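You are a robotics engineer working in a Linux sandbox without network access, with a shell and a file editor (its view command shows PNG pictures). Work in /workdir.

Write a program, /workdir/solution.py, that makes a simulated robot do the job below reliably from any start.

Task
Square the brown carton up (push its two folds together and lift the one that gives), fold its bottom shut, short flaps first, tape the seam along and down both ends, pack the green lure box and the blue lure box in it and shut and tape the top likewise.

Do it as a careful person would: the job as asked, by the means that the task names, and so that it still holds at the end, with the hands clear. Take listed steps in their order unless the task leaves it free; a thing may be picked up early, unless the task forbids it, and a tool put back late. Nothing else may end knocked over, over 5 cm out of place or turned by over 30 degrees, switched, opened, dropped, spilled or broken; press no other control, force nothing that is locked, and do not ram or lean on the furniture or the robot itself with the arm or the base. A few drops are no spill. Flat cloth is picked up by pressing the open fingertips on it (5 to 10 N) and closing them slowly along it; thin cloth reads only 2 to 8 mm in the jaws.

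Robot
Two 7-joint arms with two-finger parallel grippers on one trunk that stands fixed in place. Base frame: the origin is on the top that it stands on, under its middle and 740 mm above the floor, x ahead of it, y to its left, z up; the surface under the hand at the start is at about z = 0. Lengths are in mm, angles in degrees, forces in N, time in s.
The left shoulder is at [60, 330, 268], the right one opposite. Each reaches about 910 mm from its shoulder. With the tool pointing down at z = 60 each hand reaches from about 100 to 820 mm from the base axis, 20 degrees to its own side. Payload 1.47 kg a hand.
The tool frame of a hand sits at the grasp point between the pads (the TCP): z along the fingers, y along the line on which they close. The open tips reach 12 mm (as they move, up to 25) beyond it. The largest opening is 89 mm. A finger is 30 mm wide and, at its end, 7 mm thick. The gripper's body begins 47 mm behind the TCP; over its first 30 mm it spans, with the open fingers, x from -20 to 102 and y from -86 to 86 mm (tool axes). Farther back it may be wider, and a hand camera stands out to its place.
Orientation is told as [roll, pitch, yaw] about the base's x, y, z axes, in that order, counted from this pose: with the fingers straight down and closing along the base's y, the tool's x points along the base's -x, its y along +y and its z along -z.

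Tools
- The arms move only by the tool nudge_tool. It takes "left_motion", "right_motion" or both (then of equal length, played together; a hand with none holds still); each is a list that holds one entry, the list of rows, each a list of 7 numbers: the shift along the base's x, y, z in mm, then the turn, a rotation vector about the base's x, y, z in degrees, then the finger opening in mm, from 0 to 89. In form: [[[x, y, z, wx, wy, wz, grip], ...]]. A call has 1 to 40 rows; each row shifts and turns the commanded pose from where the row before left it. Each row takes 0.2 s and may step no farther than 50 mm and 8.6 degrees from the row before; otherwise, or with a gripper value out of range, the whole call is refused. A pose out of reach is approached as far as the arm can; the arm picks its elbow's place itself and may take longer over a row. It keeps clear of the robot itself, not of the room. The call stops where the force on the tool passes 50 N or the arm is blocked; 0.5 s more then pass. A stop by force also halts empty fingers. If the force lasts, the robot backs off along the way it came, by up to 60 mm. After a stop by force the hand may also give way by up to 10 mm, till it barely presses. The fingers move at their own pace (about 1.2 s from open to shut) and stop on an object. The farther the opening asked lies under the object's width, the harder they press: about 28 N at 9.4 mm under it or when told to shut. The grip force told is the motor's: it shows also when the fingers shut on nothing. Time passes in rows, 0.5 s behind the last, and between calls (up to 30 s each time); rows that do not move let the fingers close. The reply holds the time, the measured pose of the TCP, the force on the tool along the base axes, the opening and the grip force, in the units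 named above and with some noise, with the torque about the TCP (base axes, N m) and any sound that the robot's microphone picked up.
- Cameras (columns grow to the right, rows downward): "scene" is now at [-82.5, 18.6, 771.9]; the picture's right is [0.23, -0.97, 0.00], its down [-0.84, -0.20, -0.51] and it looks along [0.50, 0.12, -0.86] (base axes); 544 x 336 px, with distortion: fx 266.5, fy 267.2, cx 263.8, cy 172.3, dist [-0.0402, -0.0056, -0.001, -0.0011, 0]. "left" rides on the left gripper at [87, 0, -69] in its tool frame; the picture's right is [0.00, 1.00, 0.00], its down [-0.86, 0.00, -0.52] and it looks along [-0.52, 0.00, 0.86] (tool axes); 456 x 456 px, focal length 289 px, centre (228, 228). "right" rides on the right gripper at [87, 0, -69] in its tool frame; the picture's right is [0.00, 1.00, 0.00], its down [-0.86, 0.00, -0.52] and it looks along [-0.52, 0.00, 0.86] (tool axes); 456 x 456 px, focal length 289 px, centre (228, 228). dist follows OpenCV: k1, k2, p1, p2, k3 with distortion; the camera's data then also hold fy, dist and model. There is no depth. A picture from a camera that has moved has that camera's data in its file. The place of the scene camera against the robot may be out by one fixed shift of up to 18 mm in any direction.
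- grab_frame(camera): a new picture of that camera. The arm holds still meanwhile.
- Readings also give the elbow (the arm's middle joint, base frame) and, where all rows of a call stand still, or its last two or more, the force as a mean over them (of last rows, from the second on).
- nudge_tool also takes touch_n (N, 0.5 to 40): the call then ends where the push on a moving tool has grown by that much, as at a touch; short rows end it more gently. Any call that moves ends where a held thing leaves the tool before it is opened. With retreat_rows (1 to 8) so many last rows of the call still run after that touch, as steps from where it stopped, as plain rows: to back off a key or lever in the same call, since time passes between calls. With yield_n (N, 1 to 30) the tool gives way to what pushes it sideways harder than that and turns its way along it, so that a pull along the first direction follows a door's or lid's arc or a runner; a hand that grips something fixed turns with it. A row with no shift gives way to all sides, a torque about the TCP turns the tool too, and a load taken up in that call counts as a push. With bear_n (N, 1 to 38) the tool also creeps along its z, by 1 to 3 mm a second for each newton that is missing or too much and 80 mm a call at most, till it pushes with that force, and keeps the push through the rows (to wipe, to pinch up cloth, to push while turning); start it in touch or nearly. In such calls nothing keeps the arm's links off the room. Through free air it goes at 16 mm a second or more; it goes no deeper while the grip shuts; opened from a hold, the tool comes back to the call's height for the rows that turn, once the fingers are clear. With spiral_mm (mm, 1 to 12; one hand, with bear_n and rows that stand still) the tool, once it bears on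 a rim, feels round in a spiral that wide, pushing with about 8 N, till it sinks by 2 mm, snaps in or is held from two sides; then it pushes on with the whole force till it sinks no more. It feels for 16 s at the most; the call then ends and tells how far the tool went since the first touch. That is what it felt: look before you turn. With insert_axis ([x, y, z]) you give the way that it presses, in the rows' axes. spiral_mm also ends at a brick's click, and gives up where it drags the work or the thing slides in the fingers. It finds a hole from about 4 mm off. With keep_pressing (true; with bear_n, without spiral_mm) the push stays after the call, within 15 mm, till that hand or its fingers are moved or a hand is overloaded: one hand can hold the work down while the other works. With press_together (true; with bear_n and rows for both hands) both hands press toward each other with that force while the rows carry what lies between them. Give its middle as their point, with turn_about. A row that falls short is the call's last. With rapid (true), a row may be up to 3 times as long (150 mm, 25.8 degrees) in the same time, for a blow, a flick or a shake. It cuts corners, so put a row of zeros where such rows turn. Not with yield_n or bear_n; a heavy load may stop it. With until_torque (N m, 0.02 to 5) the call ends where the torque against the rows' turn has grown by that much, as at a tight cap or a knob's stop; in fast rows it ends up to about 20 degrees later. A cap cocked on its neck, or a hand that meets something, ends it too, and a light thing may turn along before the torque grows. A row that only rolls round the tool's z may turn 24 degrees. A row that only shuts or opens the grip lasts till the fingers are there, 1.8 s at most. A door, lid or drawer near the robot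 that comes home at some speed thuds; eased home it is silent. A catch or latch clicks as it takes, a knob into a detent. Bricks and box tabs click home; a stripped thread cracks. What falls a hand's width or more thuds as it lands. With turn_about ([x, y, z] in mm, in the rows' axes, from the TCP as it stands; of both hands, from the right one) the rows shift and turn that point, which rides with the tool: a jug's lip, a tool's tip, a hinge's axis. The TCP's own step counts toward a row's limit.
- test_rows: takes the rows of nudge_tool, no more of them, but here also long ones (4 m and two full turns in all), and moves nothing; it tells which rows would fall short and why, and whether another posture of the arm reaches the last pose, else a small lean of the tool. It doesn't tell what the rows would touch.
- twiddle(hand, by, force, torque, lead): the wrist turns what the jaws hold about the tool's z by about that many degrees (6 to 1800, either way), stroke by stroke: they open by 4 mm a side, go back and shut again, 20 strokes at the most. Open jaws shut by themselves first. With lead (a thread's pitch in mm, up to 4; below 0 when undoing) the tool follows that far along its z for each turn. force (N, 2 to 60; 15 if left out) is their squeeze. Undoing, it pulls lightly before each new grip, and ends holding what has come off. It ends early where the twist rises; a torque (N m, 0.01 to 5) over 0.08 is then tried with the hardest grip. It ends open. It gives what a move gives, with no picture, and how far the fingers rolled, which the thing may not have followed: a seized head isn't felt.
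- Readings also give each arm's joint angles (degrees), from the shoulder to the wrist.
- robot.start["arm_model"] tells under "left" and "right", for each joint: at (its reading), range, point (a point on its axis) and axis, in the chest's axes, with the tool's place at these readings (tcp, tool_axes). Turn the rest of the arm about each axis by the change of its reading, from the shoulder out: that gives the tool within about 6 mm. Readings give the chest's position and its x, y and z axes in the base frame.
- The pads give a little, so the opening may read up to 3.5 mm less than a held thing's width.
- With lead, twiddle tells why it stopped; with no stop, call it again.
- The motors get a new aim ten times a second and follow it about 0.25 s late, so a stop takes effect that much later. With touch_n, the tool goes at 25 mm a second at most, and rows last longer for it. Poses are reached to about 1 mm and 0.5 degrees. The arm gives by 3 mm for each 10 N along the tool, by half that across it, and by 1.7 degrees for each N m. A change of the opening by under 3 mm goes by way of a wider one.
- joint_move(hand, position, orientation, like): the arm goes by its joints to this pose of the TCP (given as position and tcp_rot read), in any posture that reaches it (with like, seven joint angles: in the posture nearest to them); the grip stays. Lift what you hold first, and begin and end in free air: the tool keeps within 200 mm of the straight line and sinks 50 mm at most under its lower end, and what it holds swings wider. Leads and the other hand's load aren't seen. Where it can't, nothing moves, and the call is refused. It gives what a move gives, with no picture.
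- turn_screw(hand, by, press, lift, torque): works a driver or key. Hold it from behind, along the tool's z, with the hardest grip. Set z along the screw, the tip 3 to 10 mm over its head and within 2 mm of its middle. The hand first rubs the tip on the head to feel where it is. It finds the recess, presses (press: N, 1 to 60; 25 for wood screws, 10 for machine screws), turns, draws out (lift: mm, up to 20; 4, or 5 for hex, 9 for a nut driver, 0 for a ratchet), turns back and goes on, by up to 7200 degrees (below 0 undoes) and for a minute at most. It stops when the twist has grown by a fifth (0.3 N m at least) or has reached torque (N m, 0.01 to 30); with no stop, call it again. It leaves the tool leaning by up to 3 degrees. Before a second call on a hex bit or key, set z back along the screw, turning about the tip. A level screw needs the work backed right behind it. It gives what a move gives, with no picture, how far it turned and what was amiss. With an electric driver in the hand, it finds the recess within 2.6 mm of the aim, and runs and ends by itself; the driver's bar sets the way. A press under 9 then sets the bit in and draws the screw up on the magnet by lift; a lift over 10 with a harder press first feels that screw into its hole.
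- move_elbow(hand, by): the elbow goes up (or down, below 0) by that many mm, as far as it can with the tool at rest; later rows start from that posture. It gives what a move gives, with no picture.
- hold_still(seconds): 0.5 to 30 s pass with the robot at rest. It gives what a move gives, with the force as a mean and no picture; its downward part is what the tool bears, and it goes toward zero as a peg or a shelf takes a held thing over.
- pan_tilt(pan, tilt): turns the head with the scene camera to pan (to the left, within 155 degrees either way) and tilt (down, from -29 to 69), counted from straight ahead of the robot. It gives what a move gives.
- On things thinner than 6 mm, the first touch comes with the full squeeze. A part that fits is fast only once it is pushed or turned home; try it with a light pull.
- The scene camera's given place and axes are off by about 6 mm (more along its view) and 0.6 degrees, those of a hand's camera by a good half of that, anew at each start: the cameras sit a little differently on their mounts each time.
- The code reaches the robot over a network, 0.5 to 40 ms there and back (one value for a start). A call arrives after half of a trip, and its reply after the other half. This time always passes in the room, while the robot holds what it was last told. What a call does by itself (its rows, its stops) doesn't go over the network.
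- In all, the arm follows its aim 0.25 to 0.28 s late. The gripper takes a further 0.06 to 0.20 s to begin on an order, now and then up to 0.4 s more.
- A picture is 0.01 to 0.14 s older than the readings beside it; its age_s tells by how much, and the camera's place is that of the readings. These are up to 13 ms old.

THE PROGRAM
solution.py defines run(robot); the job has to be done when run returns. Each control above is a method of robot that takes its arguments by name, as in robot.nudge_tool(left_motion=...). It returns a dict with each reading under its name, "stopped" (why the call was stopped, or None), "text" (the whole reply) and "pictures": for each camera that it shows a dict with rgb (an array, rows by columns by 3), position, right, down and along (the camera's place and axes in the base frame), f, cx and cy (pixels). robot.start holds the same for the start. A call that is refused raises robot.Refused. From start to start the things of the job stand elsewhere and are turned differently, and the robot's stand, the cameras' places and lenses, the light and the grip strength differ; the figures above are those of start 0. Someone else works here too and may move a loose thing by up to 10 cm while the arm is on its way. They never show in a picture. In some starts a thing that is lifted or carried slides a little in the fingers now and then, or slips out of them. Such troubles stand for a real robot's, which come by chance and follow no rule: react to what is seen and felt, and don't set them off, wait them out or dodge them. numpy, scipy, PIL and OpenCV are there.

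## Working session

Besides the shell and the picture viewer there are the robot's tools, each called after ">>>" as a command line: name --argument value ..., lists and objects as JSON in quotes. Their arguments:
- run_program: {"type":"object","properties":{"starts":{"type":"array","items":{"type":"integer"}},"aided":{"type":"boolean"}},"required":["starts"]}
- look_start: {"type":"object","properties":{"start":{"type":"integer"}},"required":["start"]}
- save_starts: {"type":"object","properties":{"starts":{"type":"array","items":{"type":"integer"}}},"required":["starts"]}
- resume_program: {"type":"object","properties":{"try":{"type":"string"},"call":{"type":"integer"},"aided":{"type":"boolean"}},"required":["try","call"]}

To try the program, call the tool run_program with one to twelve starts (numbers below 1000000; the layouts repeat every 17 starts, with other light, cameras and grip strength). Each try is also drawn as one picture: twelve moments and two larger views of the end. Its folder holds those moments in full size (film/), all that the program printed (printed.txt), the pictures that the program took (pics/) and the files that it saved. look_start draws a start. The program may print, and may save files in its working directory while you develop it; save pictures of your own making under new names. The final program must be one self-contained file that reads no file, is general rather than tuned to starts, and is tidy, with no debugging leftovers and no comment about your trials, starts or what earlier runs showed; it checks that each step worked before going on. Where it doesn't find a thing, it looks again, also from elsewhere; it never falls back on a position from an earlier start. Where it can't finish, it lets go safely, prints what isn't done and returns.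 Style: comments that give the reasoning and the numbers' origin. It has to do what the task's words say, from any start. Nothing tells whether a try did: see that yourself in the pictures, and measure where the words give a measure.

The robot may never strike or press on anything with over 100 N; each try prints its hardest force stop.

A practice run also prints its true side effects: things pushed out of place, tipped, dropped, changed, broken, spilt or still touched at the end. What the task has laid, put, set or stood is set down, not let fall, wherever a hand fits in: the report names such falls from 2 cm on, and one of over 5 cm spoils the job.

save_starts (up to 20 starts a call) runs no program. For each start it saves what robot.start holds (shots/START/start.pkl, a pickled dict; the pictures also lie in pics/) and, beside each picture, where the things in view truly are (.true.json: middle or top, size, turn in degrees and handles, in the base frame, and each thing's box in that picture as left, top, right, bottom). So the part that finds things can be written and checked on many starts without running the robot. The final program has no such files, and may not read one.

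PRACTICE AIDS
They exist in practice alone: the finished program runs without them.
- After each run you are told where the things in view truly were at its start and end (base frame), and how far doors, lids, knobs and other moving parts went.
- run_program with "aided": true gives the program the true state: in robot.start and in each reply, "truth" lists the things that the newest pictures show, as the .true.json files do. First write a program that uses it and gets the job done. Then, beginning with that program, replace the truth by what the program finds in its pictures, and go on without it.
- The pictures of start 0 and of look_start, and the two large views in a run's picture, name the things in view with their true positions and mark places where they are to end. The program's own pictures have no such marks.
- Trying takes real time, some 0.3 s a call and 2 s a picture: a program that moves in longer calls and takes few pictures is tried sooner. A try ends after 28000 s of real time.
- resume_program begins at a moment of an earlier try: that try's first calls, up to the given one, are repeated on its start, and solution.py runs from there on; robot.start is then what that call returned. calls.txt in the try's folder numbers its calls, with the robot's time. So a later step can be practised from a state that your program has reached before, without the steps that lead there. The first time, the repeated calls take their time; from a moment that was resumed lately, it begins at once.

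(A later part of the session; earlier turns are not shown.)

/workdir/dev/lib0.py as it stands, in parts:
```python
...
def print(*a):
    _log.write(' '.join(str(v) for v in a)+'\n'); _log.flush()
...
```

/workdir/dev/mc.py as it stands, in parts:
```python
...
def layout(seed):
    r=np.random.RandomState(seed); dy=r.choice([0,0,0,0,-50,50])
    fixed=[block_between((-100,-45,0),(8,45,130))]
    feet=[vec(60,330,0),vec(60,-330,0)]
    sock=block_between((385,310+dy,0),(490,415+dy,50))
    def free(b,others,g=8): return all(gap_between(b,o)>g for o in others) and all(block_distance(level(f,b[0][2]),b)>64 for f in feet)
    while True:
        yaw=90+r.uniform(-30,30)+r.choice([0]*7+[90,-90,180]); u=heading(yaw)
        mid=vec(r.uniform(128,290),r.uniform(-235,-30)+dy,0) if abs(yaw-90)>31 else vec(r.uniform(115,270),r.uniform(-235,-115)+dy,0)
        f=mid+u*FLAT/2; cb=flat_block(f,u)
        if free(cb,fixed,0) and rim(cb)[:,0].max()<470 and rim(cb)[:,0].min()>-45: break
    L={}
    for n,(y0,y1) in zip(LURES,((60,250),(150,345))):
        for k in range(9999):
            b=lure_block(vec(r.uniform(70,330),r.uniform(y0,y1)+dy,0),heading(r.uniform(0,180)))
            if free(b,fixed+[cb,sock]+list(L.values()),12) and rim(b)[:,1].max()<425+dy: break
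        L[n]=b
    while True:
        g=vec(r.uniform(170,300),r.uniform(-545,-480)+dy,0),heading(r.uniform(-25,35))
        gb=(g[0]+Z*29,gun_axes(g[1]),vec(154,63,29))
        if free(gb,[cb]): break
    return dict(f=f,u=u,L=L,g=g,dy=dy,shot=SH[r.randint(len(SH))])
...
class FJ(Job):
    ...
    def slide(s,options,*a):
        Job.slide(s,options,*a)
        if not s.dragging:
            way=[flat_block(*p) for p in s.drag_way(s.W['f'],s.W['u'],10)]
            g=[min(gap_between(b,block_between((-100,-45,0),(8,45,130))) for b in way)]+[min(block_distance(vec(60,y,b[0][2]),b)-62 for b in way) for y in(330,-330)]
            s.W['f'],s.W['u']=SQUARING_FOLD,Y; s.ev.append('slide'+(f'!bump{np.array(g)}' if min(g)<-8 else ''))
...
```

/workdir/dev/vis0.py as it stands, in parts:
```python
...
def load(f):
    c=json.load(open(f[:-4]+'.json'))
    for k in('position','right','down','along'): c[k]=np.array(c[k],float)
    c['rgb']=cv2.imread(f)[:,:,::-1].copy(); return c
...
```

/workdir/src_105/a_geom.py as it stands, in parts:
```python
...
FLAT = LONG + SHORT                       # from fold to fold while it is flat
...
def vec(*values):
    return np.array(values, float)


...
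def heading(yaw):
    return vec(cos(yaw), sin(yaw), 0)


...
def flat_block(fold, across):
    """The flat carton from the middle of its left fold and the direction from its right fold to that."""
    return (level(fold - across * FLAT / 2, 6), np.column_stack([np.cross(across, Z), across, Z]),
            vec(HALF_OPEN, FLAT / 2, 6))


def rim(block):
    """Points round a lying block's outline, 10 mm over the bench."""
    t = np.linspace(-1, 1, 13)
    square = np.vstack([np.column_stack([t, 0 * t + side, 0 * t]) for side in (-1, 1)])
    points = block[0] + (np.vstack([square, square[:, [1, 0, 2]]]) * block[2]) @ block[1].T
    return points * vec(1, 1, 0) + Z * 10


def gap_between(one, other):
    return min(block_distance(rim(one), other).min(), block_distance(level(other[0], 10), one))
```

View /workdir/runs/106_start172/pics/000_scene.png

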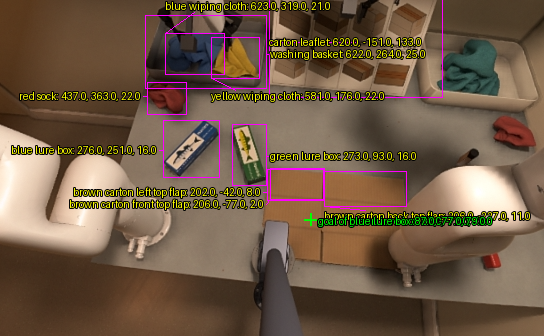

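```bash
cd /workdir; head -c 700 shots/5000/pics/000_scene.true.json; echo; sed -n 1,330p src/c_eyes.py
```

```text
{"time_s": 0.0, "things": [{"name": "green lure box", "centre": [273.0, 93.0, 16.0], "size": [165.0, 50.0, 32.0], "yaw": -157.0, "tilt": 0, "foot_top_z": [0.0, 32.0], "box": [250, 128, 276, 179]}, {"name": "brown carton inside", "top": [87.0, -77.0, 79.0], "size": [208.0, 138.0], "yaw": -90.0}, {"name": "blue lure box", "centre": [276.0, 251.0, 16.0], "size": [165.0, 50.0, 32.0], "yaw": -31.0, "tilt": 0, "foot_top_z": [0.0, 32.0], "box": [190, 122, 238, 169]}, {"name": "carton leaflet", "centre": [620.0, -151.0, 133.0], "size": [420.0, 193.0, 265.0], "yaw": -90.0, "tilt": 0, "foot_top_z": [0.0, 265.0], "box": [283, -3, 440, 112]}, {"name": "brown carton front top flap", "centre": [206.0, -77

# ---------------------------------------------------------------------------------------------
# Seeing: each thing is found by fitting its outline to the pixels of its colour
# ---------------------------------------------------------------------------------------------

FREE_BENCH = (-45, -680), (495, 395)      # within these corners only the job's things and two socks lie
USUAL_BENCH = vec(.12, -.17)              # its tint under these lamps
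LOOKOUTS = [(LEFT, vec(230, 200, 430)), (LEFT, vec(300, -35, 500)), (RIGHT, vec(250, -250, 430)), (RIGHT, vec(230, -480, 430))]
NOT_CARTON = ('gun', *LURES)              # the roll and the labels look a little like card
NOT_GUN = ('carton', *LURES)
SKEWS = (-45, -25, 0, 25, 45)
BALL = np.array([unit(v) for v in itertools.product((-1, 0, 1), repeat=3) if any(v)]) * 1.05


def ramp(values, low, high):
    return np.clip((values - low) / (high - low), 0, 1).astype(np.float32)


def ring(middle, radius):
    return middle + radius * np.array([heading(angle) for angle in range(0, 360, 15)])


def sleeve(skew=0., short=0., far=0., near=0., lower=0.):
    """The corners of the carton's walls and flaps about its middle, with the walls upright.

    The upper flaps are folded in by the angles short, far and near, and the lower ones by lower."""
    across = rot(Z, -skew) @ X
    panels = []
    for side in (1, -1):
        for middle, run, crease, angle in ((across * side * SHORT / 2, Y * LONG / 2, LONG_CREASE, far if side > 0 else near),
                                           (Y * side * LONG / 2, across * SHORT / 2, SHORT_CREASE, short)):
            out = unit(np.cross(run, Z))
            out *= np.sign(out @ middle)
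            bend = [middle + out * CARD / 2 + Z * crease * up for up in (-1, 1)]
            edge = [at + FLAP * (Z * up * cos(fold) - out * sin(fold)) for at, up, fold in zip(bend, (-1, 1), (lower, angle))]
            for one, other in ((edge[0], bend[0]), bend, (bend[1], edge[1])):
                thick = unit(np.cross(run, other - one)) * CARD / 2
                panels.append([end + a * run + b * thick for end in (one, other) for a in (-1, 1) for b in (-1, 1)])
    return np.array(panels)


def standing_shape(x, y, yaw, skew, waist, flaps):
    return sleeve(skew, *flaps, 90 * (waist < HALF_OPEN)) @ rot(Z, yaw - 90).T + vec(x, y, waist)


def lying_shape(x, y, yaw, opened):
    """On a long wall, with the left fold at x, y."""
    fold = rot(Z, opened - 90) @ X * -SHORT / 2 + Y * LONG / 2
    across = heading(yaw)
    return (sleeve(90 - opened) - fold) @ np.array([Z, across, np.cross(Z, across)]) + vec(x, y, CARD)


def gun_parts(origin, axes):
    """The gun's hub and handle, which are red, then its roll, its roller and the tape between those."""
    def drum(middle, radius):
        return np.vstack([ring(level(middle, z), radius) for z in (4, ROLL_TOP)])

    parts = [ring(ROLL_AT + Z * ROLL_TOP, HUB_RADIUS), block_corners((HANDLE_AT, np.eye(3), HANDLE_SIZE / 2)),
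             drum(ROLL_AT, ROLL_RADIUS), drum(ROLLER_AT, ROLLER_RADIUS), np.vstack([drum(end, 1) for end in TAPE_RUN])]
    return [origin + part @ axes.T for part in parts]


class View:
    """One picture without lens distortion. Its tints are the log ratios of red and blue to green."""

    def __init__(self, picture):
        rgb = picture['rgb'].astype(np.float32)
        self.position = vec(*picture['position'])
        self.axes = np.array([picture[axis] for axis in ('right', 'down', 'along')], float)
        self.focal = vec(picture['f'], picture.get('fy', picture['f']))
        self.centre = vec(picture['cx'], picture['cy'])
        if 'dist' in picture:
            lens = np.vstack([np.column_stack([np.diag(self.focal), self.centre - .5]), Z])
            rgb = cv2.undistort(rgb, lens, vec(*picture['dist']))
        if rgb.shape[0] > 400:      # a hand's camera is close enough to spare half its pixels
            rgb = cv2.resize(rgb, None, fx=.5, fy=.5, interpolation=cv2.INTER_AREA)
            self.focal, self.centre = self.focal / 2, self.centre / 2
        logs = np.log(rgb + 4)      # the 4 keeps the grain of dark pixels from looking coloured
        self.light, self.tint = logs.mean(axis=2), logs[..., [0, 2]] - logs[..., [1]]
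        self.size = np.array(rgb.shape[1::-1])
        self.seen = np.ones_like(self.light)

    def project(self, points):
        local = (points - self.position) @ self.axes.T
        return np.clip(local[..., :2] / np.maximum(local[..., 2:], 10) * self.focal + self.centre, -2000, 2000)

    def on_plane(self, height):
        """Where each pixel's ray meets a level plane."""
        pixels = np.stack(np.meshgrid(*map(np.arange, self.size)), axis=-1) + .5
        rays = (pixels - self.centre) / self.focal @ self.axes[:2] + self.axes[2]
        return self.position + rays * (height - self.position[2]) / np.minimum(rays[..., 2:], -1e-3)

    def over_bench(self, height=0.):
        places = self.on_plane(height)[..., :2]
        return ((places > FREE_BENCH[0]) & (places < FREE_BENCH[1])).all(axis=-1)

    def sample(self, layer, points):
        """A layer's values at a grid of points."""
        return cv2.remap(layer, (self.project(points) - .5).astype(np.float32), None, cv2.INTER_LINEAR)

    def paint(self, solids, low=(0, 0), high=None, fine=4):
        """How much of each pixel some convex solids cover."""
        size = (self.size if high is None else high) - np.array(low)
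        canvas = np.zeros(size[::-1] * fine, np.uint8)
        for solid in solids:
            corners = np.round(((self.project(solid) - low) * fine - .5) * 16).astype(np.int32)
            cv2.fillConvexPoly(canvas, cv2.convexHull(corners), 255, cv2.LINE_8, 4)
        return cv2.resize(canvas, size.tolist(), interpolation=cv2.INTER_AREA).astype(np.float32) / 255

    def before_lens(self, solid):
        """The part of a convex solid that lies over 30 mm before the camera; the rest has no picture."""
        depth = (solid - self.position) @ self.axes[2] - 30
        front, back = depth > 0, depth <= 0
        share = depth[front, None] / (depth[front, None] - depth[back])
        cut = solid[front, None] + share[..., None] * (solid[back] - solid[front, None])
        return np.vstack([solid[front], cut.reshape(-1, 3)])

    def hide(self, solids):
        self.seen *= 1 - self.paint(filter(len, map(self.before_lens, solids)), fine=1)

    def bench_tint(self):
        """The commonest of the paler colours that lie on the bench."""
        samples = self.tint[self.over_bench() & (self.seen > 0) & (self.light > 3.7)]
        samples = samples[(np.abs(samples - USUAL_BENCH) < .25).all(axis=1)]
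        if len(samples) < 500:
            return None
        return np.median(samples[np.abs(samples - np.median(samples, axis=0)).sum(axis=1) < .15], axis=0)

    def sort_colours(self, bench):
        """Against the bench, card reads (0.3, -0.4), the gun (1.1, -0.2), tape (0.5, -1), green
        (-0.4, -0.45) and blue (-0.4, 0.45). Each ramp is centred about half way there."""
        red, blue = np.moveaxis(self.tint - bench, 2, 0)
        # Card in the shade has the tape's tint, but only tape is brighter in red than the bench is.
        glow = self.light + self.tint @ vec(2, -1) / 3 - np.median(self.light[np.hypot(red, blue) < .1].tolist() or 0)
        self.colour = {'card': ramp(np.minimum(2.6 * red, -2 * blue), .16, .44), 'red': ramp(red + blue, .15, .55),
                       'tape': ramp(np.minimum(-blue, 2.5 * red), .5, .75) * ramp(glow, -.1, .15),
                       'green': ramp(np.minimum(-red, .1 - blue), .04, .24), 'blue': ramp(np.minimum(blue, .05 - red), .08, .28)}

    def agreement(self, solids, marked, known):
        """Overlap over union of some solids and the marked pixels near them, as far as these are known.
        It counts for less if most of their corners are out of sight."""
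        painted = self.paint(solids, fine=2)
        near = cv2.dilate(painted, np.ones((15, 15))) * known
        overlap = (np.minimum(painted, marked) * near).sum() / ((np.maximum(painted, marked) * near).sum() + 20)
        return overlap * min(self.sample(self.seen, np.vstack(solids)[None]).mean() / .5, 1)

    def fit(self, shape, start, spread, marked, known, blurs=(6, 3, 1.2)):
        return fit_views([(self, shape, marked, known)], start, spread, blurs)

    def search(self, shape, guesses, spread, marked, known, blob, tries=2):
        """Shift each guess (x, y, ...) onto a blob, and fit the likeliest. Tells the agreement and the values."""
        places = self.on_plane(np.vstack(shape(*guesses[0]))[:, 2].mean())[..., :2].reshape(-1, 2)

        def centred(guess):
            guess = vec(*guess)
            guess[:2] += np.average(places, 0, blob.ravel()) - np.vstack(shape(*guess)).mean(axis=0)[:2]
            painted = self.paint(shape(*guess), fine=1) * self.seen + 1e-9
            guess[:2] += np.clip(np.average(places, 0, blob.ravel()) - np.average(places, 0, painted.ravel()), -60, 60)
            return guess

        guesses = sorted(map(centred, guesses), key=lambda guess: -self.agreement(shape(*guess), marked, known))
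        fits = [self.fit(shape, guess, spread, marked, known) for guess in guesses[:tries]]
        return max(((self.agreement(shape(*values), marked, known), values) for values in fits), key=lambda pair: pair[0])

    def largest(self, marked, height, joined=1):
        """The largest patch of marked pixels over the free bench, and its area in square mm at that height."""
        patches = (marked * self.seen > .5) & self.over_bench(height)
        count, labels = cv2.connectedComponents(cv2.dilate(patches.astype(np.uint8), np.ones((joined, joined))))
        depth = (self.on_plane(height) - self.position) @ self.axes[2]
        areas = np.bincount(labels[patches], depth[patches] ** 3, count) / self.focal.prod() / (self.position[2] - height)
        return (patches & (labels == areas.argmax())).astype(np.float32), areas.max()

    # ----- the things -----

    def card(self):
        """Beyond the free bench, the floor and the leaflet's drawings look like card and tell nothing."""
        # Mixed pixels lean to the brighter bench, which moves an outline in by half a pixel.
        marked = (self.colour['card'] + cv2.dilate(self.colour['card'], cv2.getStructuringElement(cv2.MORPH_CROSS, (3, 3)))) / 2
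        return marked, self.seen * np.where(self.over_bench(), 1, 1 - marked).astype(np.float32)

    def find_lying(self, guesses):
        """guesses are pairs of a yaw and an angle of opening."""
        marked, known = self.card()
        blob, area = self.largest(marked * known, 10)
        if area < 20000:
            return 0, None, None, None
        flat = max(opened for _, opened in guesses) < 10
        score, (x, y, yaw, opened) = self.search(lying_shape, [(0, 0, *guess) for guess in guesses],
                                                 (200, 200, 50, .1 if flat else 30), marked, known, blob, 3)
        fold, across = vec(x, y, 0), heading(yaw)
        if flat and self.slit(fold, across) < self.slit(fold - across * FLAT, -across):
            fold, across = fold - across * FLAT, -across
        return score, fold, across, opened

    def slit(self, fold, across):
        """How dark a line shows between the flaps, a short wall's length from a fold."""
        lengthwise = np.outer(np.r_[-110:-49:5, 50:111:5], np.cross(across, Z))
        points = fold + Z * 13 - np.outer(SHORT + np.arange(-21, 22, 1.5), across)[:, None] + lengthwise
        weights = self.sample(self.seen, points).min(axis=0)
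        profile = self.sample(self.light, points) @ weights / (weights.sum() + 3)
        return ((profile[:-8] + profile[8:]) / 2 - profile[4:-4]).max()

    def find_standing(self, waist, stages, skews=(0,)):
        """The carton with its upper flaps at the likeliest of some stages. A later stage must agree clearly
        better, for card that it leaves unexplained costs nothing where the leaflet lies behind it."""
        marked, known = self.card()
        blob, area = self.largest(marked * known, 0)
        guesses = [(0, 0, yaw, skew) for yaw in range(15, 181, 15) for skew in skews]
        best = 0, None
        for flaps in stages if area > 15000 else ():
            score, (x, y, yaw, skew) = self.search(lambda *values: standing_shape(*values, waist, flaps), guesses,
                                                   (200, 200, 50, 20 if len(skews) > 1 else 1.5), marked, known, blob)
            if score > best[0] + .04:
                best = score, Carton(vec(x, y, 0), heading(yaw % 180), waist, skew, flaps)
        return best

    def lure_near(self, place, yaws, reach, size=LURE_BOX):
        """Glare washes a lure box's colour out, so it is found by the straight edges of its top.

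        reach is how far off the place it may lie, along and across itself. Tells the share of
        its rim that shows an edge, its middle and its direction."""
        length, width = (size[:2] / 4).astype(int) * 2      # in cells of 2 mm
        u, v = np.meshgrid(*[2. * np.arange(-half, half + 1) for half in (vec(length, width) + reach) // 2])
        best = []
        for yaw in yaws:
            axes = gun_axes(heading(yaw))
            grid = place + Z * size[2] / 2 + u[..., None] * axes[:, 0] + v[..., None] * axes[:, 1]
            light, seen = self.sample(self.light, grid), self.sample(self.seen, grid)
            shares = []
            for way, window in ((0, (length - 4, 1)), (1, (1, width - 4))):
                # The label's edge lies 2 cells within the box's, and may stand in for it.
                slope = np.abs(np.gradient(cv2.blur(light, (9, 1) if way == 0 else (1, 9)), axis=way))
                edge = cv2.GaussianBlur(ramp(slope, .015, .09) * seen + .3 * (1 - seen), (0, 0), 1)
                edge, apart = cv2.blur(edge, window) + 1e-3, (width, length)[way] // 2
                shares.append(np.sqrt(np.roll(edge, apart, way) * np.roll(edge, -apart, way)))
            share = (.65 * shares[0] + .35 * shares[1])[width // 2:-width // 2, length // 2:-length // 2]
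            row, column = np.unravel_index(share.argmax(), share.shape)
            best.append((share.max(), level(grid[row + width // 2, column + length // 2], place[2]), axes[:, 0]))
        return max(best, key=lambda found: found[0])

    def find_lure(self, name):
        blob, area = self.largest(self.colour[name], LURE_BOX[2], 3)
        if area < 500:
            return 0, None, None
        seed = np.average(self.on_plane(LURE_BOX[2]).reshape(-1, 3), 0, blob.ravel())
        _, middle, along = self.lure_near(level(seed, LURE_BOX[2] / 2), range(0, 180, 5), (66, 20))
        return self.lure_near(middle, yaw_of(along) + np.arange(-4, 5), (8, 8))

    def find_gun(self):
        """The hub is a round red patch; the handle may point any way from there."""
        def shape(x, y, yaw):
            axes = gun_axes(heading(yaw))
            return gun_parts(vec(x, y, 0) - axes @ ROLL_AT, axes)[:2]

        self.hide(map(block_corners, SOCKS))        # they are as red as the gun
        marked, places = self.colour['red'], self.on_plane(ROLL_TOP)
        depth = cv2.distanceTransform(((marked * self.seen > .5) & self.over_bench(ROLL_TOP)).astype(np.uint8), cv2.DIST_L2, 5)
        radius = depth * ((places - self.position) @ self.axes[2]) / self.focal[0]
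        hubs = (depth == cv2.dilate(depth, np.ones((9, 9)))) & (radius > HUB_RADIUS / 2) & (places[..., 1] < -100)
        count, _, _, pixels = cv2.connectedComponentsWithStats(cv2.dilate(hubs.astype(np.uint8), np.ones((5, 5))))
        best = 0, None, None
        for column, row in pixels[1:].round().astype(int):
            x, y, _ = places[row, column]
            yaw = max(range(0, 360, 4), key=lambda yaw: self.agreement(shape(x, y, yaw)[1:], marked, self.seen))
            x, y, yaw = self.fit(shape, (x, y, yaw), (50, 50, 30), marked, self.seen, (3, 1.2))
            hub, handle = shape(x, y, yaw)      # a little of the handle must show, or its direction is a guess
            score = min(self.agreement([hub, handle], marked, self.seen), 5 * self.agreement([handle], marked, self.seen))
            if score > best[0]:
                best = score, vec(x, y, 0) - gun_axes(heading(yaw)) @ ROLL_AT, heading(yaw)
        return best


def fit_views(sights, start, spread, blurs):
    """The values for which shape(*values) best covers the marked pixels in some sights (view, shape, marked,
    known), by Gauss-Newton from coarse to fine. spread tells how far each value may lie from its start."""
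    def outlines(values):
        return [view.project(np.vstack(shape(*values))) for view, shape, *_ in sights]

    def miss(values):
        misses = []
        for (view, shape, marked, known), (low, high) in zip(sights, corners):
            window = np.s_[low[1]:high[1], low[0]:high[0]]
            painted = view.paint(shape(*values), low, high, 4 if blur < 2 else 2)
            misses.append(cv2.GaussianBlur((painted - marked[window]) * known[window], (0, 0), blur).ravel())
        return np.concatenate(misses).astype(float)

    start, spread = vec(*start), vec(*spread)
    values = start.copy()
    for blur in blurs:
        corners = []
        for (view, *_), outline in zip(sights, outlines(values)):
            low = np.clip(outline.min(axis=0) - 4 * blur - 4, 0, view.size - 2).astype(int)
            corners.append((low, np.clip(outline.max(axis=0) + 4 * blur + 4, low + 2, view.size).astype(int)))
        # Each value is tried by as much as shifts the outline by half the blur.
        moved = [np.abs(np.vstack(outlines(values + .1 * d)) - np.vstack(outlines(values))).max() for d in np.eye(len(values))]
        steps = np.minimum(.05 * blur / (vec(*moved) + 1e-9), spread)
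        trust = .5 / blur / spread ** 2        # an edge's place is good to about 0.15 pixels
        for turn in range(8):
            if turn % 4 == 0:
                slopes = np.column_stack([miss(values + d) - miss(values - d) for d in np.diag(steps)]) / (2 * steps)
            change = np.linalg.solve(slopes.T @ slopes + np.diag(trust), slopes.T @ miss(values) + trust * (values - start))
            change /= max(np.abs(change / steps).max() / 4, 1)
            values -= change
            if np.abs(change / steps).max() < .1:
                break
    return values


def find_fallen_gun(views):
    """The gun in any attitude, from several views. Tells their agreement, its origin and its axes."""
    body = np.vstack([*gun_parts(0, np.eye(3)), GUN_PLATE])

    def pose(x, y, *angles):
        """With the handle's middle over x, y and its lowest point on the bench."""
        axes = gun_attitude(*angles)
        return level(vec(x, y, 0) - axes @ HANDLE_AT, -(body @ axes[2]).min()), axes

    def share(points, layers):
        """How much of each row of points is marked, in the views that see it."""
        marked, seen = (sum(view.sample(layer * view.seen, points).mean(axis=-1) for view, layer in zip(views, each))
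                        for each in (layers, [1] * len(views)))
        return marked / (seen + .5)

    def fitted(guess):
        def shape(*values):
            return gun_parts(*pose(*values))

        def plate(view, values):
            """Seen from below, the steel plate hides most of the gun, and is as grey as the bench."""
            origin, axes = pose(*values)
```

```bash
cd /workdir; python3 - <<'E'
import pickle,json,glob,os,numpy as np
L={}
for d in sorted(map(int,os.listdir('shots'))):
    T=L.setdefault(d%17,{})
    for f in glob.glob(f'shots/{d}/pics/*.true.json'):
        for t in json.load(open(f))['things']: T[t['name'] if t['name']!='red sock' or t['centre'][1]>0 else 'x']=t
for k,T in L.items():
    print(k,[(n[:5],[int(v) for v in (T[n].get('centre') or T[n].get('top'))[:2]],T[n].get('yaw')) for n in('brown carton inside','green lure box','blue lure box','red tape gun','red sock','carton leaflet') if n in T])
E
sed -n 330,570p src/c_eyes.py
```

```text
0 [('brown', [203, -73], -3.0), ('green', [296, 145], 12.0), ('blue ', [223, 287], 149.0), ('red t', [189, -512], 12.0), ('red s', [437, 363], None), ('carto', [585, -163], -86.0)]
1 [('brown', [190, -74], -63.0), ('green', [79, 181], 120.0), ('blue ', [270, 210], -160.0), ('red t', [214, -524], 13.0), ('red s', [437, 363], None), ('carto', [569, -143], -90.0)]
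2 [('brown', [87, -77], -90.0), ('green', [273, 93], -157.0), ('blue ', [276, 251], -31.0), ('red s', [437, 363], None), ('carto', [620, -151], -90.0)]
3 [('brown', [87, -140], -102.0), ('green', [201, 44], -157.0), ('blue ', [188, 212], 109.0), ('red t', [239, -555], 17.0), ('red s', [437, 313], None), ('carto', [550, -220], -93.0)]
4 [('brown', [177, -76], -80.0), ('green', [215, 125], -12.0), ('blue ', [106, 224], 7.0), ('red s', [437, 363], None), ('carto', [551, -158], -83.0)]
5 [('brown', [87, -77], -90.0), ('green', [280, 98], 86.0), ('blue ', [240, 286], -128.0), ('red s', [437, 363], None), ('carto', [620, -151], -90.0)]
6 [('brown', [194, -87], -88.0), ('green', [229, 78], -177.0), ('blue ', [218, 293], -147.0), ('red s', [437, 363], None), ('carto', [576, -156], -81.0)]
7 [('brown', [113, -149], -72.0), ('green', [192, 120], 162.0), ('blue ', [249, 267], 92.0), ('red t', [275, -505], 17.0), ('red s', [437, 363], None), ('carto', [596, -173], -96.0)]
8 [('brown', [133, -132], -69.0), ('green', [312, 116], -176.0), ('blue ', [295, 238], -19.0), ('red s', [437, 363], None), ('carto', [617, -185], -91.0)]
9 [('brown', [112, -154], -100.0), ('green', [262, 151], 1.0), ('blue ', [256, 330], -124.0), ('red s', [437, 363], None), ('carto', [574, -168], -93.0)]
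10 [('brown', [93, -15], -86.0), ('green', [239, 184], 12.0), ('blue ', [215, 334], 152.0), ('red t', [187, -471], 7.0), ('carto', [584, -113], -91.0)]
11 [('brown', [112, -88], -114.0), ('green', [227, 159], 157.0), ('blue ', [273, 327], 38.0), ('red s', [437, 363], None), ('carto', [565, -162], -87.0)]
12 [('brown', [129, -136], -67.0), ('green', [311, 236], -118.0), ('blue ', [183, 260], 107.0), ('red t', [177, -525], 1.0), ('red s', [437, 363], None), ('carto', [584, -159], -89.0)]
13 [('brown', [121, -77], -73.0), ('green', [299, 163], 111.0), ('blue ', [111, 149], -171.0), ('red s', [437, 313], None), ('carto', [583, -216], -82.0)]
14 [('brown', [92, -118], -103.0), ('green', [220, 101], -159.0), ('blue ', [290, 314], -31.0), ('red t', [199, -486], -13.0), ('red s', [437, 363], None), ('carto', [589, -159], -94.0)]
15 [('brown', [122, -149], -98.0), ('green', [254, 130], 178.0), ('blue ', [240, 268], 136.0), ('red t', [189, -530], 20.0), ('red s', [437, 363], None), ('carto', [610, -163], -94.0)]
16 [('brown', [117, -91], -107.0), ('green', [129, 113], -36.0), ('blue ', [299, 316], -98.0), ('red s', [437, 363], None), ('carto', [556, -166], -92.0)]
            origin, axes = pose(*values)
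            return view.paint([origin + GUN_PLATE @ axes.T] if (view.position - origin) @ axes[:, 2] < 0 else [])

        play = 10 if guess[3:] in LEANING else .02
        values = fit_views([(view, shape, layer, view.seen * (1 - plate(view, guess))) for view, layer in zip(views, warm)],
                           guess, (30, 30, 20, play, play), (3, 1.2))
        overlap, union = 0, 300
        for view, layer in zip(views, warm):
            painted = view.paint(shape(*values))
            near, painted = cv2.dilate(painted, np.ones((15, 15))) * view.seen, painted * (1 - plate(view, values))
            overlap, union = overlap + (np.minimum(painted, layer) * near).sum(), union + (np.maximum(painted, layer) * near).sum()
        return overlap / union - play / 200, values      # a freer fit must agree better

    for view in views:
        view.hide(map(block_corners, SOCKS))
    red = [view.colour['red'] for view in views]
    warm = [np.maximum(view.colour['red'], view.colour['card']) * view.over_bench(30) for view in views]
    # Any red pixel may be the handle's middle. Then the handle is red all along, and the roll lies at its end.
    handle = np.outer(np.linspace(-60, 45, 12), X)
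    roll = np.vstack([ring(ROLL_AT + Z * z, ROLL_RADIUS - 8)[::2] for z in (8, ROLL_TOP - 4)] + [ROLLER_AT] * 6) - HANDLE_AT
    found = []
    for resting in RESTING + LEANING:
        origin, axes = pose(0, 0, 0, *resting)
        height = (origin + axes @ HANDLE_AT)[2]
        places = np.vstack([view.on_plane(height)[(layer * view.seen > .5) & view.over_bench(height)] for view, layer in zip(views, red)])
        places = np.unique(places // 8, axis=0) * vec(8, 8, 0) + vec(4, 4, height)
        guesses = []
        for yaw in range(0, 360, 10) if len(places) else ():
            axes = gun_attitude(yaw, *resting)
            merit = share(places[:, None] + handle @ axes.T, red) * share(places[:, None] + roll @ axes.T, warm)
            guesses.append((merit.max(), (*places[merit.argmax(), :2], yaw, *resting)))
        found += [fitted(max(guesses)[1])] if guesses else []
    score, values = max(found, key=lambda pair: pair[0], default=(0, np.zeros(5)))
    return (score, *pose(*values))


def finger_solids(opening):
    """The fingers and their links in the tool's axes, a little too large."""
    return [block_corners(block_between((-x, opening / 2 + inner, low), (x, opening / 2 + outer, tip_length(opening) + high))) * vec(1, side, 1)
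            for side in (1, -1) for x, inner, outer, low, high in ((17, -1, 12, -40, 2), (20, 0, 24, -70, -18), (21, 0, 42, -70, -45))]


class Eyes:
    """Takes pictures, finds the things in them, and keeps the rig's map of the things up to date."""

    def __init__(self, rig):
        self.rig = rig
        self.bench = {}                                   # its tint in each camera
        self.correction = np.zeros(3), np.eye(3)          # of the head camera's place and axes
        self.held_offset = np.zeros(3)                    # the right camera's error at the held gun

    def picture(self, camera='scene', ignoring=(), arms=True):
        """A view in which the robot and some of the things count as unseen."""
        rig = self.rig
        if camera in HANDS and rig.width(camera) < 1.5:      # shut fingers would hide the middle of the view
            rig.set_grip(**{camera: 60})
        view = View(rig.call('grab_frame', camera=camera)['pictures'][camera])
        if camera == 'scene':
            view.position, view.axes = view.position + self.correction[0], view.axes @ self.correction[1].T
        else:
            view.seen[-24:] = 0     # the gripper's housing
        for hand in HANDS:
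            tcp, axes = rig.measured(hand)
            view.hide([tcp + solid @ axes.T for solid in finger_solids(rig.width(hand))])
            if arms:
                middles, radii = rig.arm[hand].balls(rig.posture(hand)[None], rig.load[hand])
                count = len(ARM_BALLS) if hand == camera else len(radii)
                view.hide([middle + BALL * radius for middle, radius in zip(middles[0, :count], radii)])
                view.hide([np.vstack([ring(level(rig.arm[hand].base, z), radius) for z, radius in ((0, 66), (250, 52))])])
        if arms:
            view.hide([block_corners(block_between((-100, -30, 0), (x, 30, z))) for x, z in ((15, 130), (-40, 500))])     # the mast
        view.hide([block_corners((*rig.things[name][:2], rig.things[name][2] + 3)) for name in ignoring if name in rig.things])
        if self.bench.get(camera) is None:
            self.bench[camera] = view.bench_tint()
        view.sort_colours(USUAL_BENCH if self.bench[camera] is None else self.bench[camera])
        return view

    def from_above(self, hand, place, side=X, ignoring=()):
        self.rig.travel(hand, [looking_down(place, side)])
        return self.picture(hand, ignoring)

    def seek(self, name, find, least, camera='scene', ignoring=()):
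        """What find tells of a thing, once it scores high enough: first in the camera that usually
        sees it, then from above with each empty hand, beginning where it was last."""
        rig = self.rig
        score, *found = find(self.picture(camera, ignoring))
        last = rig.things[name][0] if name in rig.things else WORK_PLACE
        for hand, place in sorted(LOOKOUTS, key=lambda lookout: np.linalg.norm(level(lookout[1] - last))):
            if score < least and not rig.holds(hand):
                score, *found = find(self.from_above(hand, place, X, ignoring))
                rig.rest(hand)
        if score < least:
            raise Trouble(f'the {name} is not to be seen as it should be')
        return found

    def lying(self, opened=False):
        """The lying carton's left fold, the way to that from its other fold, and how far it has opened."""
        if opened:      # then it looks alike from both ends, but it cannot have turned far
            guesses = [(yaw, angle) for yaw in range(45, 136, 15) for angle in (10, 40, 70)]
        else:
            guesses = [(yaw, 2) for yaw in range(0, 180, 15)]
        fold, across, angle = self.seek('carton', lambda view: view.find_lying(guesses), .8, ignoring=NOT_CARTON)
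        middle, axes, half = flat_block(fold, across)
        rise = Z * SHORT / 2 * sin(max(angle - 2, 0))
        self.rig.things['carton'] = middle + rise, axes, half + rise
        return fold, across, angle

    def standing(self, waist, *stages, skews=(0,)):
        carton, = self.seek('carton', lambda view: view.find_standing(waist, stages, skews), .8, ignoring=NOT_CARTON)
        self.rig.things['carton'] = carton.block()
        return carton

    def stands(self):
        """Whether the open carton looks more like standing than like lying."""
        view = self.picture(ignoring=NOT_CARTON)
        return (view.find_standing(HALF_OPEN, [OPEN], SKEWS)[0]
                > view.find_lying([(yaw, angle) for yaw in range(15, 181, 15) for angle in (40, 70)])[0])

    def taped(self, carton):
        """For each cm along the seam, from right to left, whether tape lies on both its sides."""
        view = self.picture()
        points = np.array([[carton.at(ahead, along, carton.top) for along in range(-100, 101, 10)] for ahead in (-8, 8)])
        return view.sample(view.colour['tape'], points).min(axis=0) > .5

    def wall_up(self, carton):
        """Whether a plain wall faces up: that is evenly lit, while the inside is only half as bright as the rim."""
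        view = self.picture()
        points = np.array([[carton.at(ahead, along, carton.top) for along in range(-80, 81, 10)] for ahead in range(-60, 61, 10)])
        return np.ptp(np.median(view.sample(view.light, points), axis=1)) < .35

    def lure(self, name):
        middle, along = self.seek(name, lambda view: view.find_lure(name), .55)
        self.rig.things[name] = lure_block(middle, along)
        return middle, along

    def lure_below(self, hand, block, reach):
        """A lure box's middle and direction, if a hand's camera sees it near where it is expected.
        Its label can pass for a box on its side, so that must fit clearly better."""
        view, yaws = self.picture(hand), yaw_of(block[1][:, 0]) + np.arange(-14, 15, 2)
        flat, on_side = (view.lure_near(block[0] + Z * (size - LURE_BOX) / 2, yaws, reach, size) for size in (LURE_BOX, LURE_ON_SIDE))
        score, middle, along = on_side if on_side[0] > flat[0] + .15 else flat
        return (level(middle, block[0][2]), along) if score > .55 else None

    def lure_centred(self, hand):
        """Whether an upright hand holds a lure box within 15 mm of its middle. Then the box's end
        shows half its length away, as a step from its cold colour to the bench's warmer one."""
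        view, (tcp, tool) = self.picture(hand, arms=False), self.rig.measured(hand)
        points = tcp + np.array([[(LURE_BOX[0] / 2 + x, y, 4) for y in range(-18, 19, 2)] for x in range(-16, 17)]) @ tool.T
        warmth = cv2.blur(view.sample(cv2.blur(view.tint[..., 0], (3, 3)), points), (3, 1))
        return ramp(warmth[3:] - warmth[:-3], .08, .2).mean(axis=1).max() > .5

    def holds_lure(self, carton, name):
        """Whether a lure box shows inside the open carton, to the head camera or from above."""
        inside = block_corners((carton.at(0, 0, carton.top / 2), carton.block()[1], vec(SHORT, LONG, carton.top) / 2 - 8))

        def shows(view):
            area = (view.paint([inside]) * view.colour[name] * view.seen).sum()
            return area * np.linalg.norm(view.position - carton.middle) ** 2 / view.focal.prod() > 500

        if shows(self.picture()):
            return True
        view = self.from_above(LEFT, carton.at(0, 0, 400))
        self.rig.rest(LEFT)
        return shows(view)

    def gun(self, search=True):
        if search:
            origin, forward = self.seek('gun', View.find_gun, .65, RIGHT)
        else:
            score, origin, forward = self.picture(RIGHT).find_gun()
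            if score < .65:
                raise Trouble('the tape gun is not where it was')
        self.note_gun(origin, gun_axes(forward))
        return origin, forward

    def note_gun(self, origin, axes):
        self.rig.things['gun'] = origin + axes @ Z * ROLL_TOP / 2, axes, vec(154, 63, ROLL_TOP / 2 + 2)

    def all_round(self):
        """Views of the whole bench in which only the gun is left to be seen."""
        views = [self.picture(ignoring=NOT_GUN)]
        for hand, place in LOOKOUTS:
            views.append(self.from_above(hand, place, X, NOT_GUN))
            self.rig.rest(hand)
        return views

    def fallen_gun(self, views):
        score, origin, axes = find_fallen_gun(views)
        if score < .5:
            raise Trouble('the tape gun is not to be seen on the bench')
        self.note_gun(origin, axes)
        return origin, axes

    def held_gun(self, on_bench=False):
        """How the gun lies in the right hand, from its hub: the fingers' slant and their place on it. While
        it is still on the bench this is known, and the picture tells the camera's own error instead."""
        view, (tcp, tool) = self.picture(RIGHT, arms=False), self.rig.measured(RIGHT)
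        marked = view.colour['red']

        def hub(slant, slid, offset):
            origin, axes = gun_in_hand(slant, GUN_GRASP + X * slid)
            return gun_parts(tcp + tool @ (origin + offset), tool @ axes)[:1]

        if on_bench:
            self.held_offset = view.fit(lambda *offset: hub(GUN_SLANT, 0, offset), (0, 0, 0), (8, 8, 8), marked, view.seen)
        slant, slid = view.fit(lambda *values: hub(*values, self.held_offset), (GUN_SLANT, 0), (6, 6), marked, view.seen)
        if view.agreement(hub(slant, slid, self.held_offset), marked, view.seen) < .75:
            raise Trouble('the tape gun does not sit in the fingers as it should')
        return slant, GUN_GRASP + X * slid

    def calibrate(self, place, sides):
        """The head camera's place is only known to 20 mm. Correct it so that it sees the flat carton
        where the left hand's camera does, from a place above and on some sides of the fingers."""
        roughly = self.lying()[1]
        guesses = [(yaw_of(roughly) + turn, 2) for turn in (-15, 0, 15)]
        found = [self.from_above(LEFT, place, side, NOT_CARTON).find_lying(guesses) for side in sides]
        self.rig.rest(LEFT)
        if min(score for score, *_ in found) < .8:
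            raise Trouble('the left camera does not see the flat carton')
        middle = np.mean([fold - across * FLAT / 2 for _, fold, across, _ in found], axis=0)
        across = unit(sum(across * np.sign(across @ roughly) for _, _, across, _ in found))
        self.correction = np.zeros(3), np.eye(3)
        view = self.picture(ignoring=NOT_CARTON)
        score, seen_fold, seen_across, _ = view.find_lying(guesses)
        if score < .8 or np.linalg.norm(seen_fold - seen_across * FLAT / 2 - middle) > 50:
            raise Trouble('the cameras disagree about the flat carton')
        solids = lying_shape(*(middle + across * FLAT / 2)[:2], yaw_of(across), 2) - middle

        def correction(values):
            return values[:2] @ view.axes[:2], Rotation.from_rotvec(values[2:5], degrees=True).as_matrix()

        def shape(*values):
            shift, turn = correction(values)
            return view.position + (middle + solids * (1 + values[5]) - view.position - shift) @ turn

        # The spreads are the stated errors of the camera's place and axes. The outline's size is left
        # free, for it tells more about the picture's blur than about the camera's distance.
        self.correction = correction(view.fit(shape, np.zeros(6), (10, 10, .6, .6, .6, .03), *view.card()))
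```

```bash
cd /workdir/dev; python3 - <<'E'
s=open('mc.py').read()
a=s.index("        yaw=90+r.uniform(-30,30)"); b=s.index("    L={}")
s=s[:a]+'''        yaw=90+(r.uniform(-180,180) if wild else r.uniform(-30,30)); u=heading(yaw)
        mid=vec(r.uniform(80,290 if wild else 215),r.uniform(-160,-60)+dy,0)+38*np.cross(u,Z)-75*u
        f=mid+u*FLAT/2; cb=flat_block(f,u)
        if gap_between(cb,fixed[0])>-12 and rim(cb)[:,0].max()<470 and rim(cb)[:,0].min()>-45 and rim(cb)[:,1].max()<110+dy: break
'''+s[b:]
s=s.replace("dy=r.choice([0,0,0,0,-50,50])","dy=r.choice([0,0,0,0,-50,50]); wild=seed%4==0")
s=s.replace("if free(gb,[cb]): break","if gap_between(gb,cb)>8: break")
s=s.replace("for y in(330,-330)]","for y in(330,)]")
open('mc.py','w').write(s)
E
(timeout 560 python3 mc.py 0 240 > /workdir/v/mc1.txt 2>&1); wc -l /workdir/v/mc1.txt; grep -c FAIL /workdir/v/mc1.txt; grep -E 'FAIL|\[[0-9] |bump|gap-' /workdir/v/mc1.txt | cut -c1-330
```

```text
179 /workdir/v/mc1.txt
14
ok   1 carton [ 182. -116.] y120 green [290. 170.] y94 blue [185. 245.] y96 gun [ 289. -465.] y1 dy50 8s :: | carry-gR slide!bump[-10. 201.] | slidegun | carry-gR | carry-bR | slidegun |
ok   8 carton [235. -27.] y-174 green [175. 215.] y4 blue [184. 153.] y5 gun [ 205. -494.] y32 dy0 7s :: | drag-b(181,-5,gap-10) slide | slidegun | carry-gR | carry-bL | slidegun |
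FAIL 16 carton [200. -95.] y157 green [217. 198.] y63 blue [150. 288.] y71 gun [ 195. -527.] y-17 dy0 2s :: | [1 there is no room to set the green lure box aside @aim_camera/place_flat/make_room/set_aside/parking_place]
FAIL 23 carton [ 156. -149.] y100 green [219. 144.] y33 blue [173. 244.] y70 gun [ 257. -496.] y25 dy0 2s :: | [1 there is no room to set the green lure box aside @aim_camera/place_flat/make_room/set_aside/parking_place]
ok   26 carton [ 173. -119.] y103 green [ 96. 131.] y41 blue [265. 359.] y110 gun [ 220. -454.] y-12 dy50 5s :: [0 a pose is out of reach @survey/go/move] | slide | slidegun | carry-gR | carry-bL | slidegun |
ok   30 carton [ 176. -121.] y115 green [237. 244.] y108 blue [323. 214.] y95 gun [ 200. -476.] y5 dy50 8s :: [0 a pose is out of reach @survey/go/move] | carry-gR carry-bR slide!bump[-10. 201.] | slidegun | carry-gR | carry-bR | slidegun |
FAIL 36 carton [ 199. -107.] y86 green [307. 253.] y9 blue [150. 263.] y61 gun [ 227. -442.] y-17 dy50 2s :: | [1 there is no room to set the green lure box aside @aim_camera/place_flat/make_room/set_aside/parking_place]
ok   43 carton [ 132. -270.] y90 green [115. 164.] y13 blue [314. 130.] y85 gun [ 249. -578.] y30 dy-50 6s :: [0 a pose is out of reach @survey/go/move] | carry-bR slide | slidegun | carry-gR | carry-bL | slidegun |
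ok   61 carton [ 152. -161.] y112 green [198. 165.] y43 blue [182. 271.] y51 gun [ 294. -538.] y21 dy0 9s :: | carry-gL26 slide!bump[-10. 203.] | slidegun | carry-gL | carry-bL26 carry-bL | slidegun |
FAIL 63 carton [ 119. -278.] y89 green [284. 152.] y141 blue [117. 117.] y81 gun [ 287. -560.] y31 dy-50 2s :: | carry-gR [1 the left hand cannot reach [ 120. -230.  141.] @aim_camera/place_flat/slide/travel]
FAIL 71 carton [ 150. -151.] y106 green [114. 205.] y36 blue [307. 250.] y9 gun [ 188. -484.] y22 dy0 7s :: | [1 a pose is out of reach @aim_camera/place_flat/make_room/set_aside/carry_lure/release/shift/go/move]
FAIL 76 carton [ 132. -159.] y96 green [163. 223.] y102 blue [297. 265.] y37 gun [ 286. -486.] y-17 dy0 2s :: | [1 there is no room to set the blue lure box aside @aim_camera/place_flat/make_room/set_aside/parking_place]
ok   98 carton [ 192. -213.] y106 green [159. 196.] y45 blue [326. 243.] y146 gun [ 247. -536.] y23 dy0 6s :: [0 a pose is out of reach @survey/go/move] | carry-bL slide | slidegun | carry-gR | carry-bL | slidegun |
FAIL 108 carton [235. -28.] y-175 green [301. 227.] y89 blue [183. 246.] y100 gun [ 203. -537.] y16 dy0 2s :: [0 a pose is out of reach @survey/go/move] | [1 there is no room to set the green lure box aside @aim_camera/place_flat/make_room/set_aside/parking_place]
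FAIL 111 carton [ 152. -270.] y78 green [239. 124.] y128 blue [143. 226.] y32 gun [ 264. -570.] y12 dy-50 17s :: | carry-gL14 slide | slidegun | carry-gL14 [3 the green lure box is not in the carton @pack] carry-gL14 [3 the green lure box is not in the carton @pack] carry-gL14 [3 the green lure box is not in the carton @pack]
FAIL 112 carton [ 228. -108.] y165 green [194. 126.] y45 blue [179. 249.] y45 gun [ 283. -560.] y13 dy-50 2s :: | [1 there is no room to set the green lure box aside @aim_camera/place_flat/make_room/set_aside/parking_place]
FAIL 113 carton [ 151. -137.] y75 green [147. 259.] y55 blue [297. 346.] y88 gun [ 285. -442.] y3 dy50 2s :: | [1 there is no room to set the blue lure box aside @aim_camera/place_flat/make_room/set_aside/parking_place]
FAIL 118 carton [ 241. -172.] y83 green [145. 229.] y43 blue [312. 175.] y111 gun [ 207. -533.] y-15 dy0 2s :: | [1 there is no room to set the blue lure box aside @aim_camera/place_flat/make_room/set_aside/parking_place]
FAIL 122 carton [ 168. -180.] y102 green [176. 176.] y105 blue [290. 314.] y79 gun [ 261. -486.] y-5 dy0 5s :: | [1 a pose is out of reach @aim_camera/place_flat/make_room/set_aside/carry_lure/release/shift/go/move]
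ok   125 carton [176. -74.] y119 green [208. 209.] y126 blue [204. 342.] y139 gun [ 289. -460.] y30 dy50 7s :: | carry-gR slide!bump[-10. 163.] | carry-gR | carry-bL14 carry-bL |
ok   131 carton [ 156. -163.] y107 green [241. 130.] y27 blue [202. 237.] y36 gun [ 291. -522.] y11 dy0 5s :: | carry-gL14 slide!bump[-10. 203.] | carry-gR | carry-bR |
ok   147 carton [ 132. -160.] y98 green [314. 239.] y69 blue [117. 186.] y4 gun [ 196. -523.] y4 dy0 5s :: [0 a pose is out of reach @survey/go/move] | carry-gR slide!bump[-10. 201.] | carry-gL | carry-bR |
FAIL 155 carton [ 182. -260.] y82 green [146.  39.] y150 blue [305. 107.] y130 gun [ 252. -537.] y3 dy-50 18s :: | carry-bR carry-gL14 slide | carry-gL14 [3 the green lure box is not in the carton @pack] carry-gL14 [3 the green lure box is not in the carton @pack] carry-gL14 [3 the green lure box is not in the carton @pack]
FAIL 167 carton [ 152. -183.] y106 green [320. 168.] y174 blue [175. 226.] y40 gun [ 274. -536.] y2 dy0 2s :: | [1 there is no room to set the green lure box aside @aim_camera/place_flat/make_room/set_aside/parking_place]
ok   177 carton [ 162. -166.] y107 green [241. 172.] y100 blue [112. 170.] y173 gun [ 199. -492.] y3 dy0 7s :: | carry-gR14 slide!bump[-10. 203.] | slidegun | carry-gL | carry-bR | slidegun |
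```

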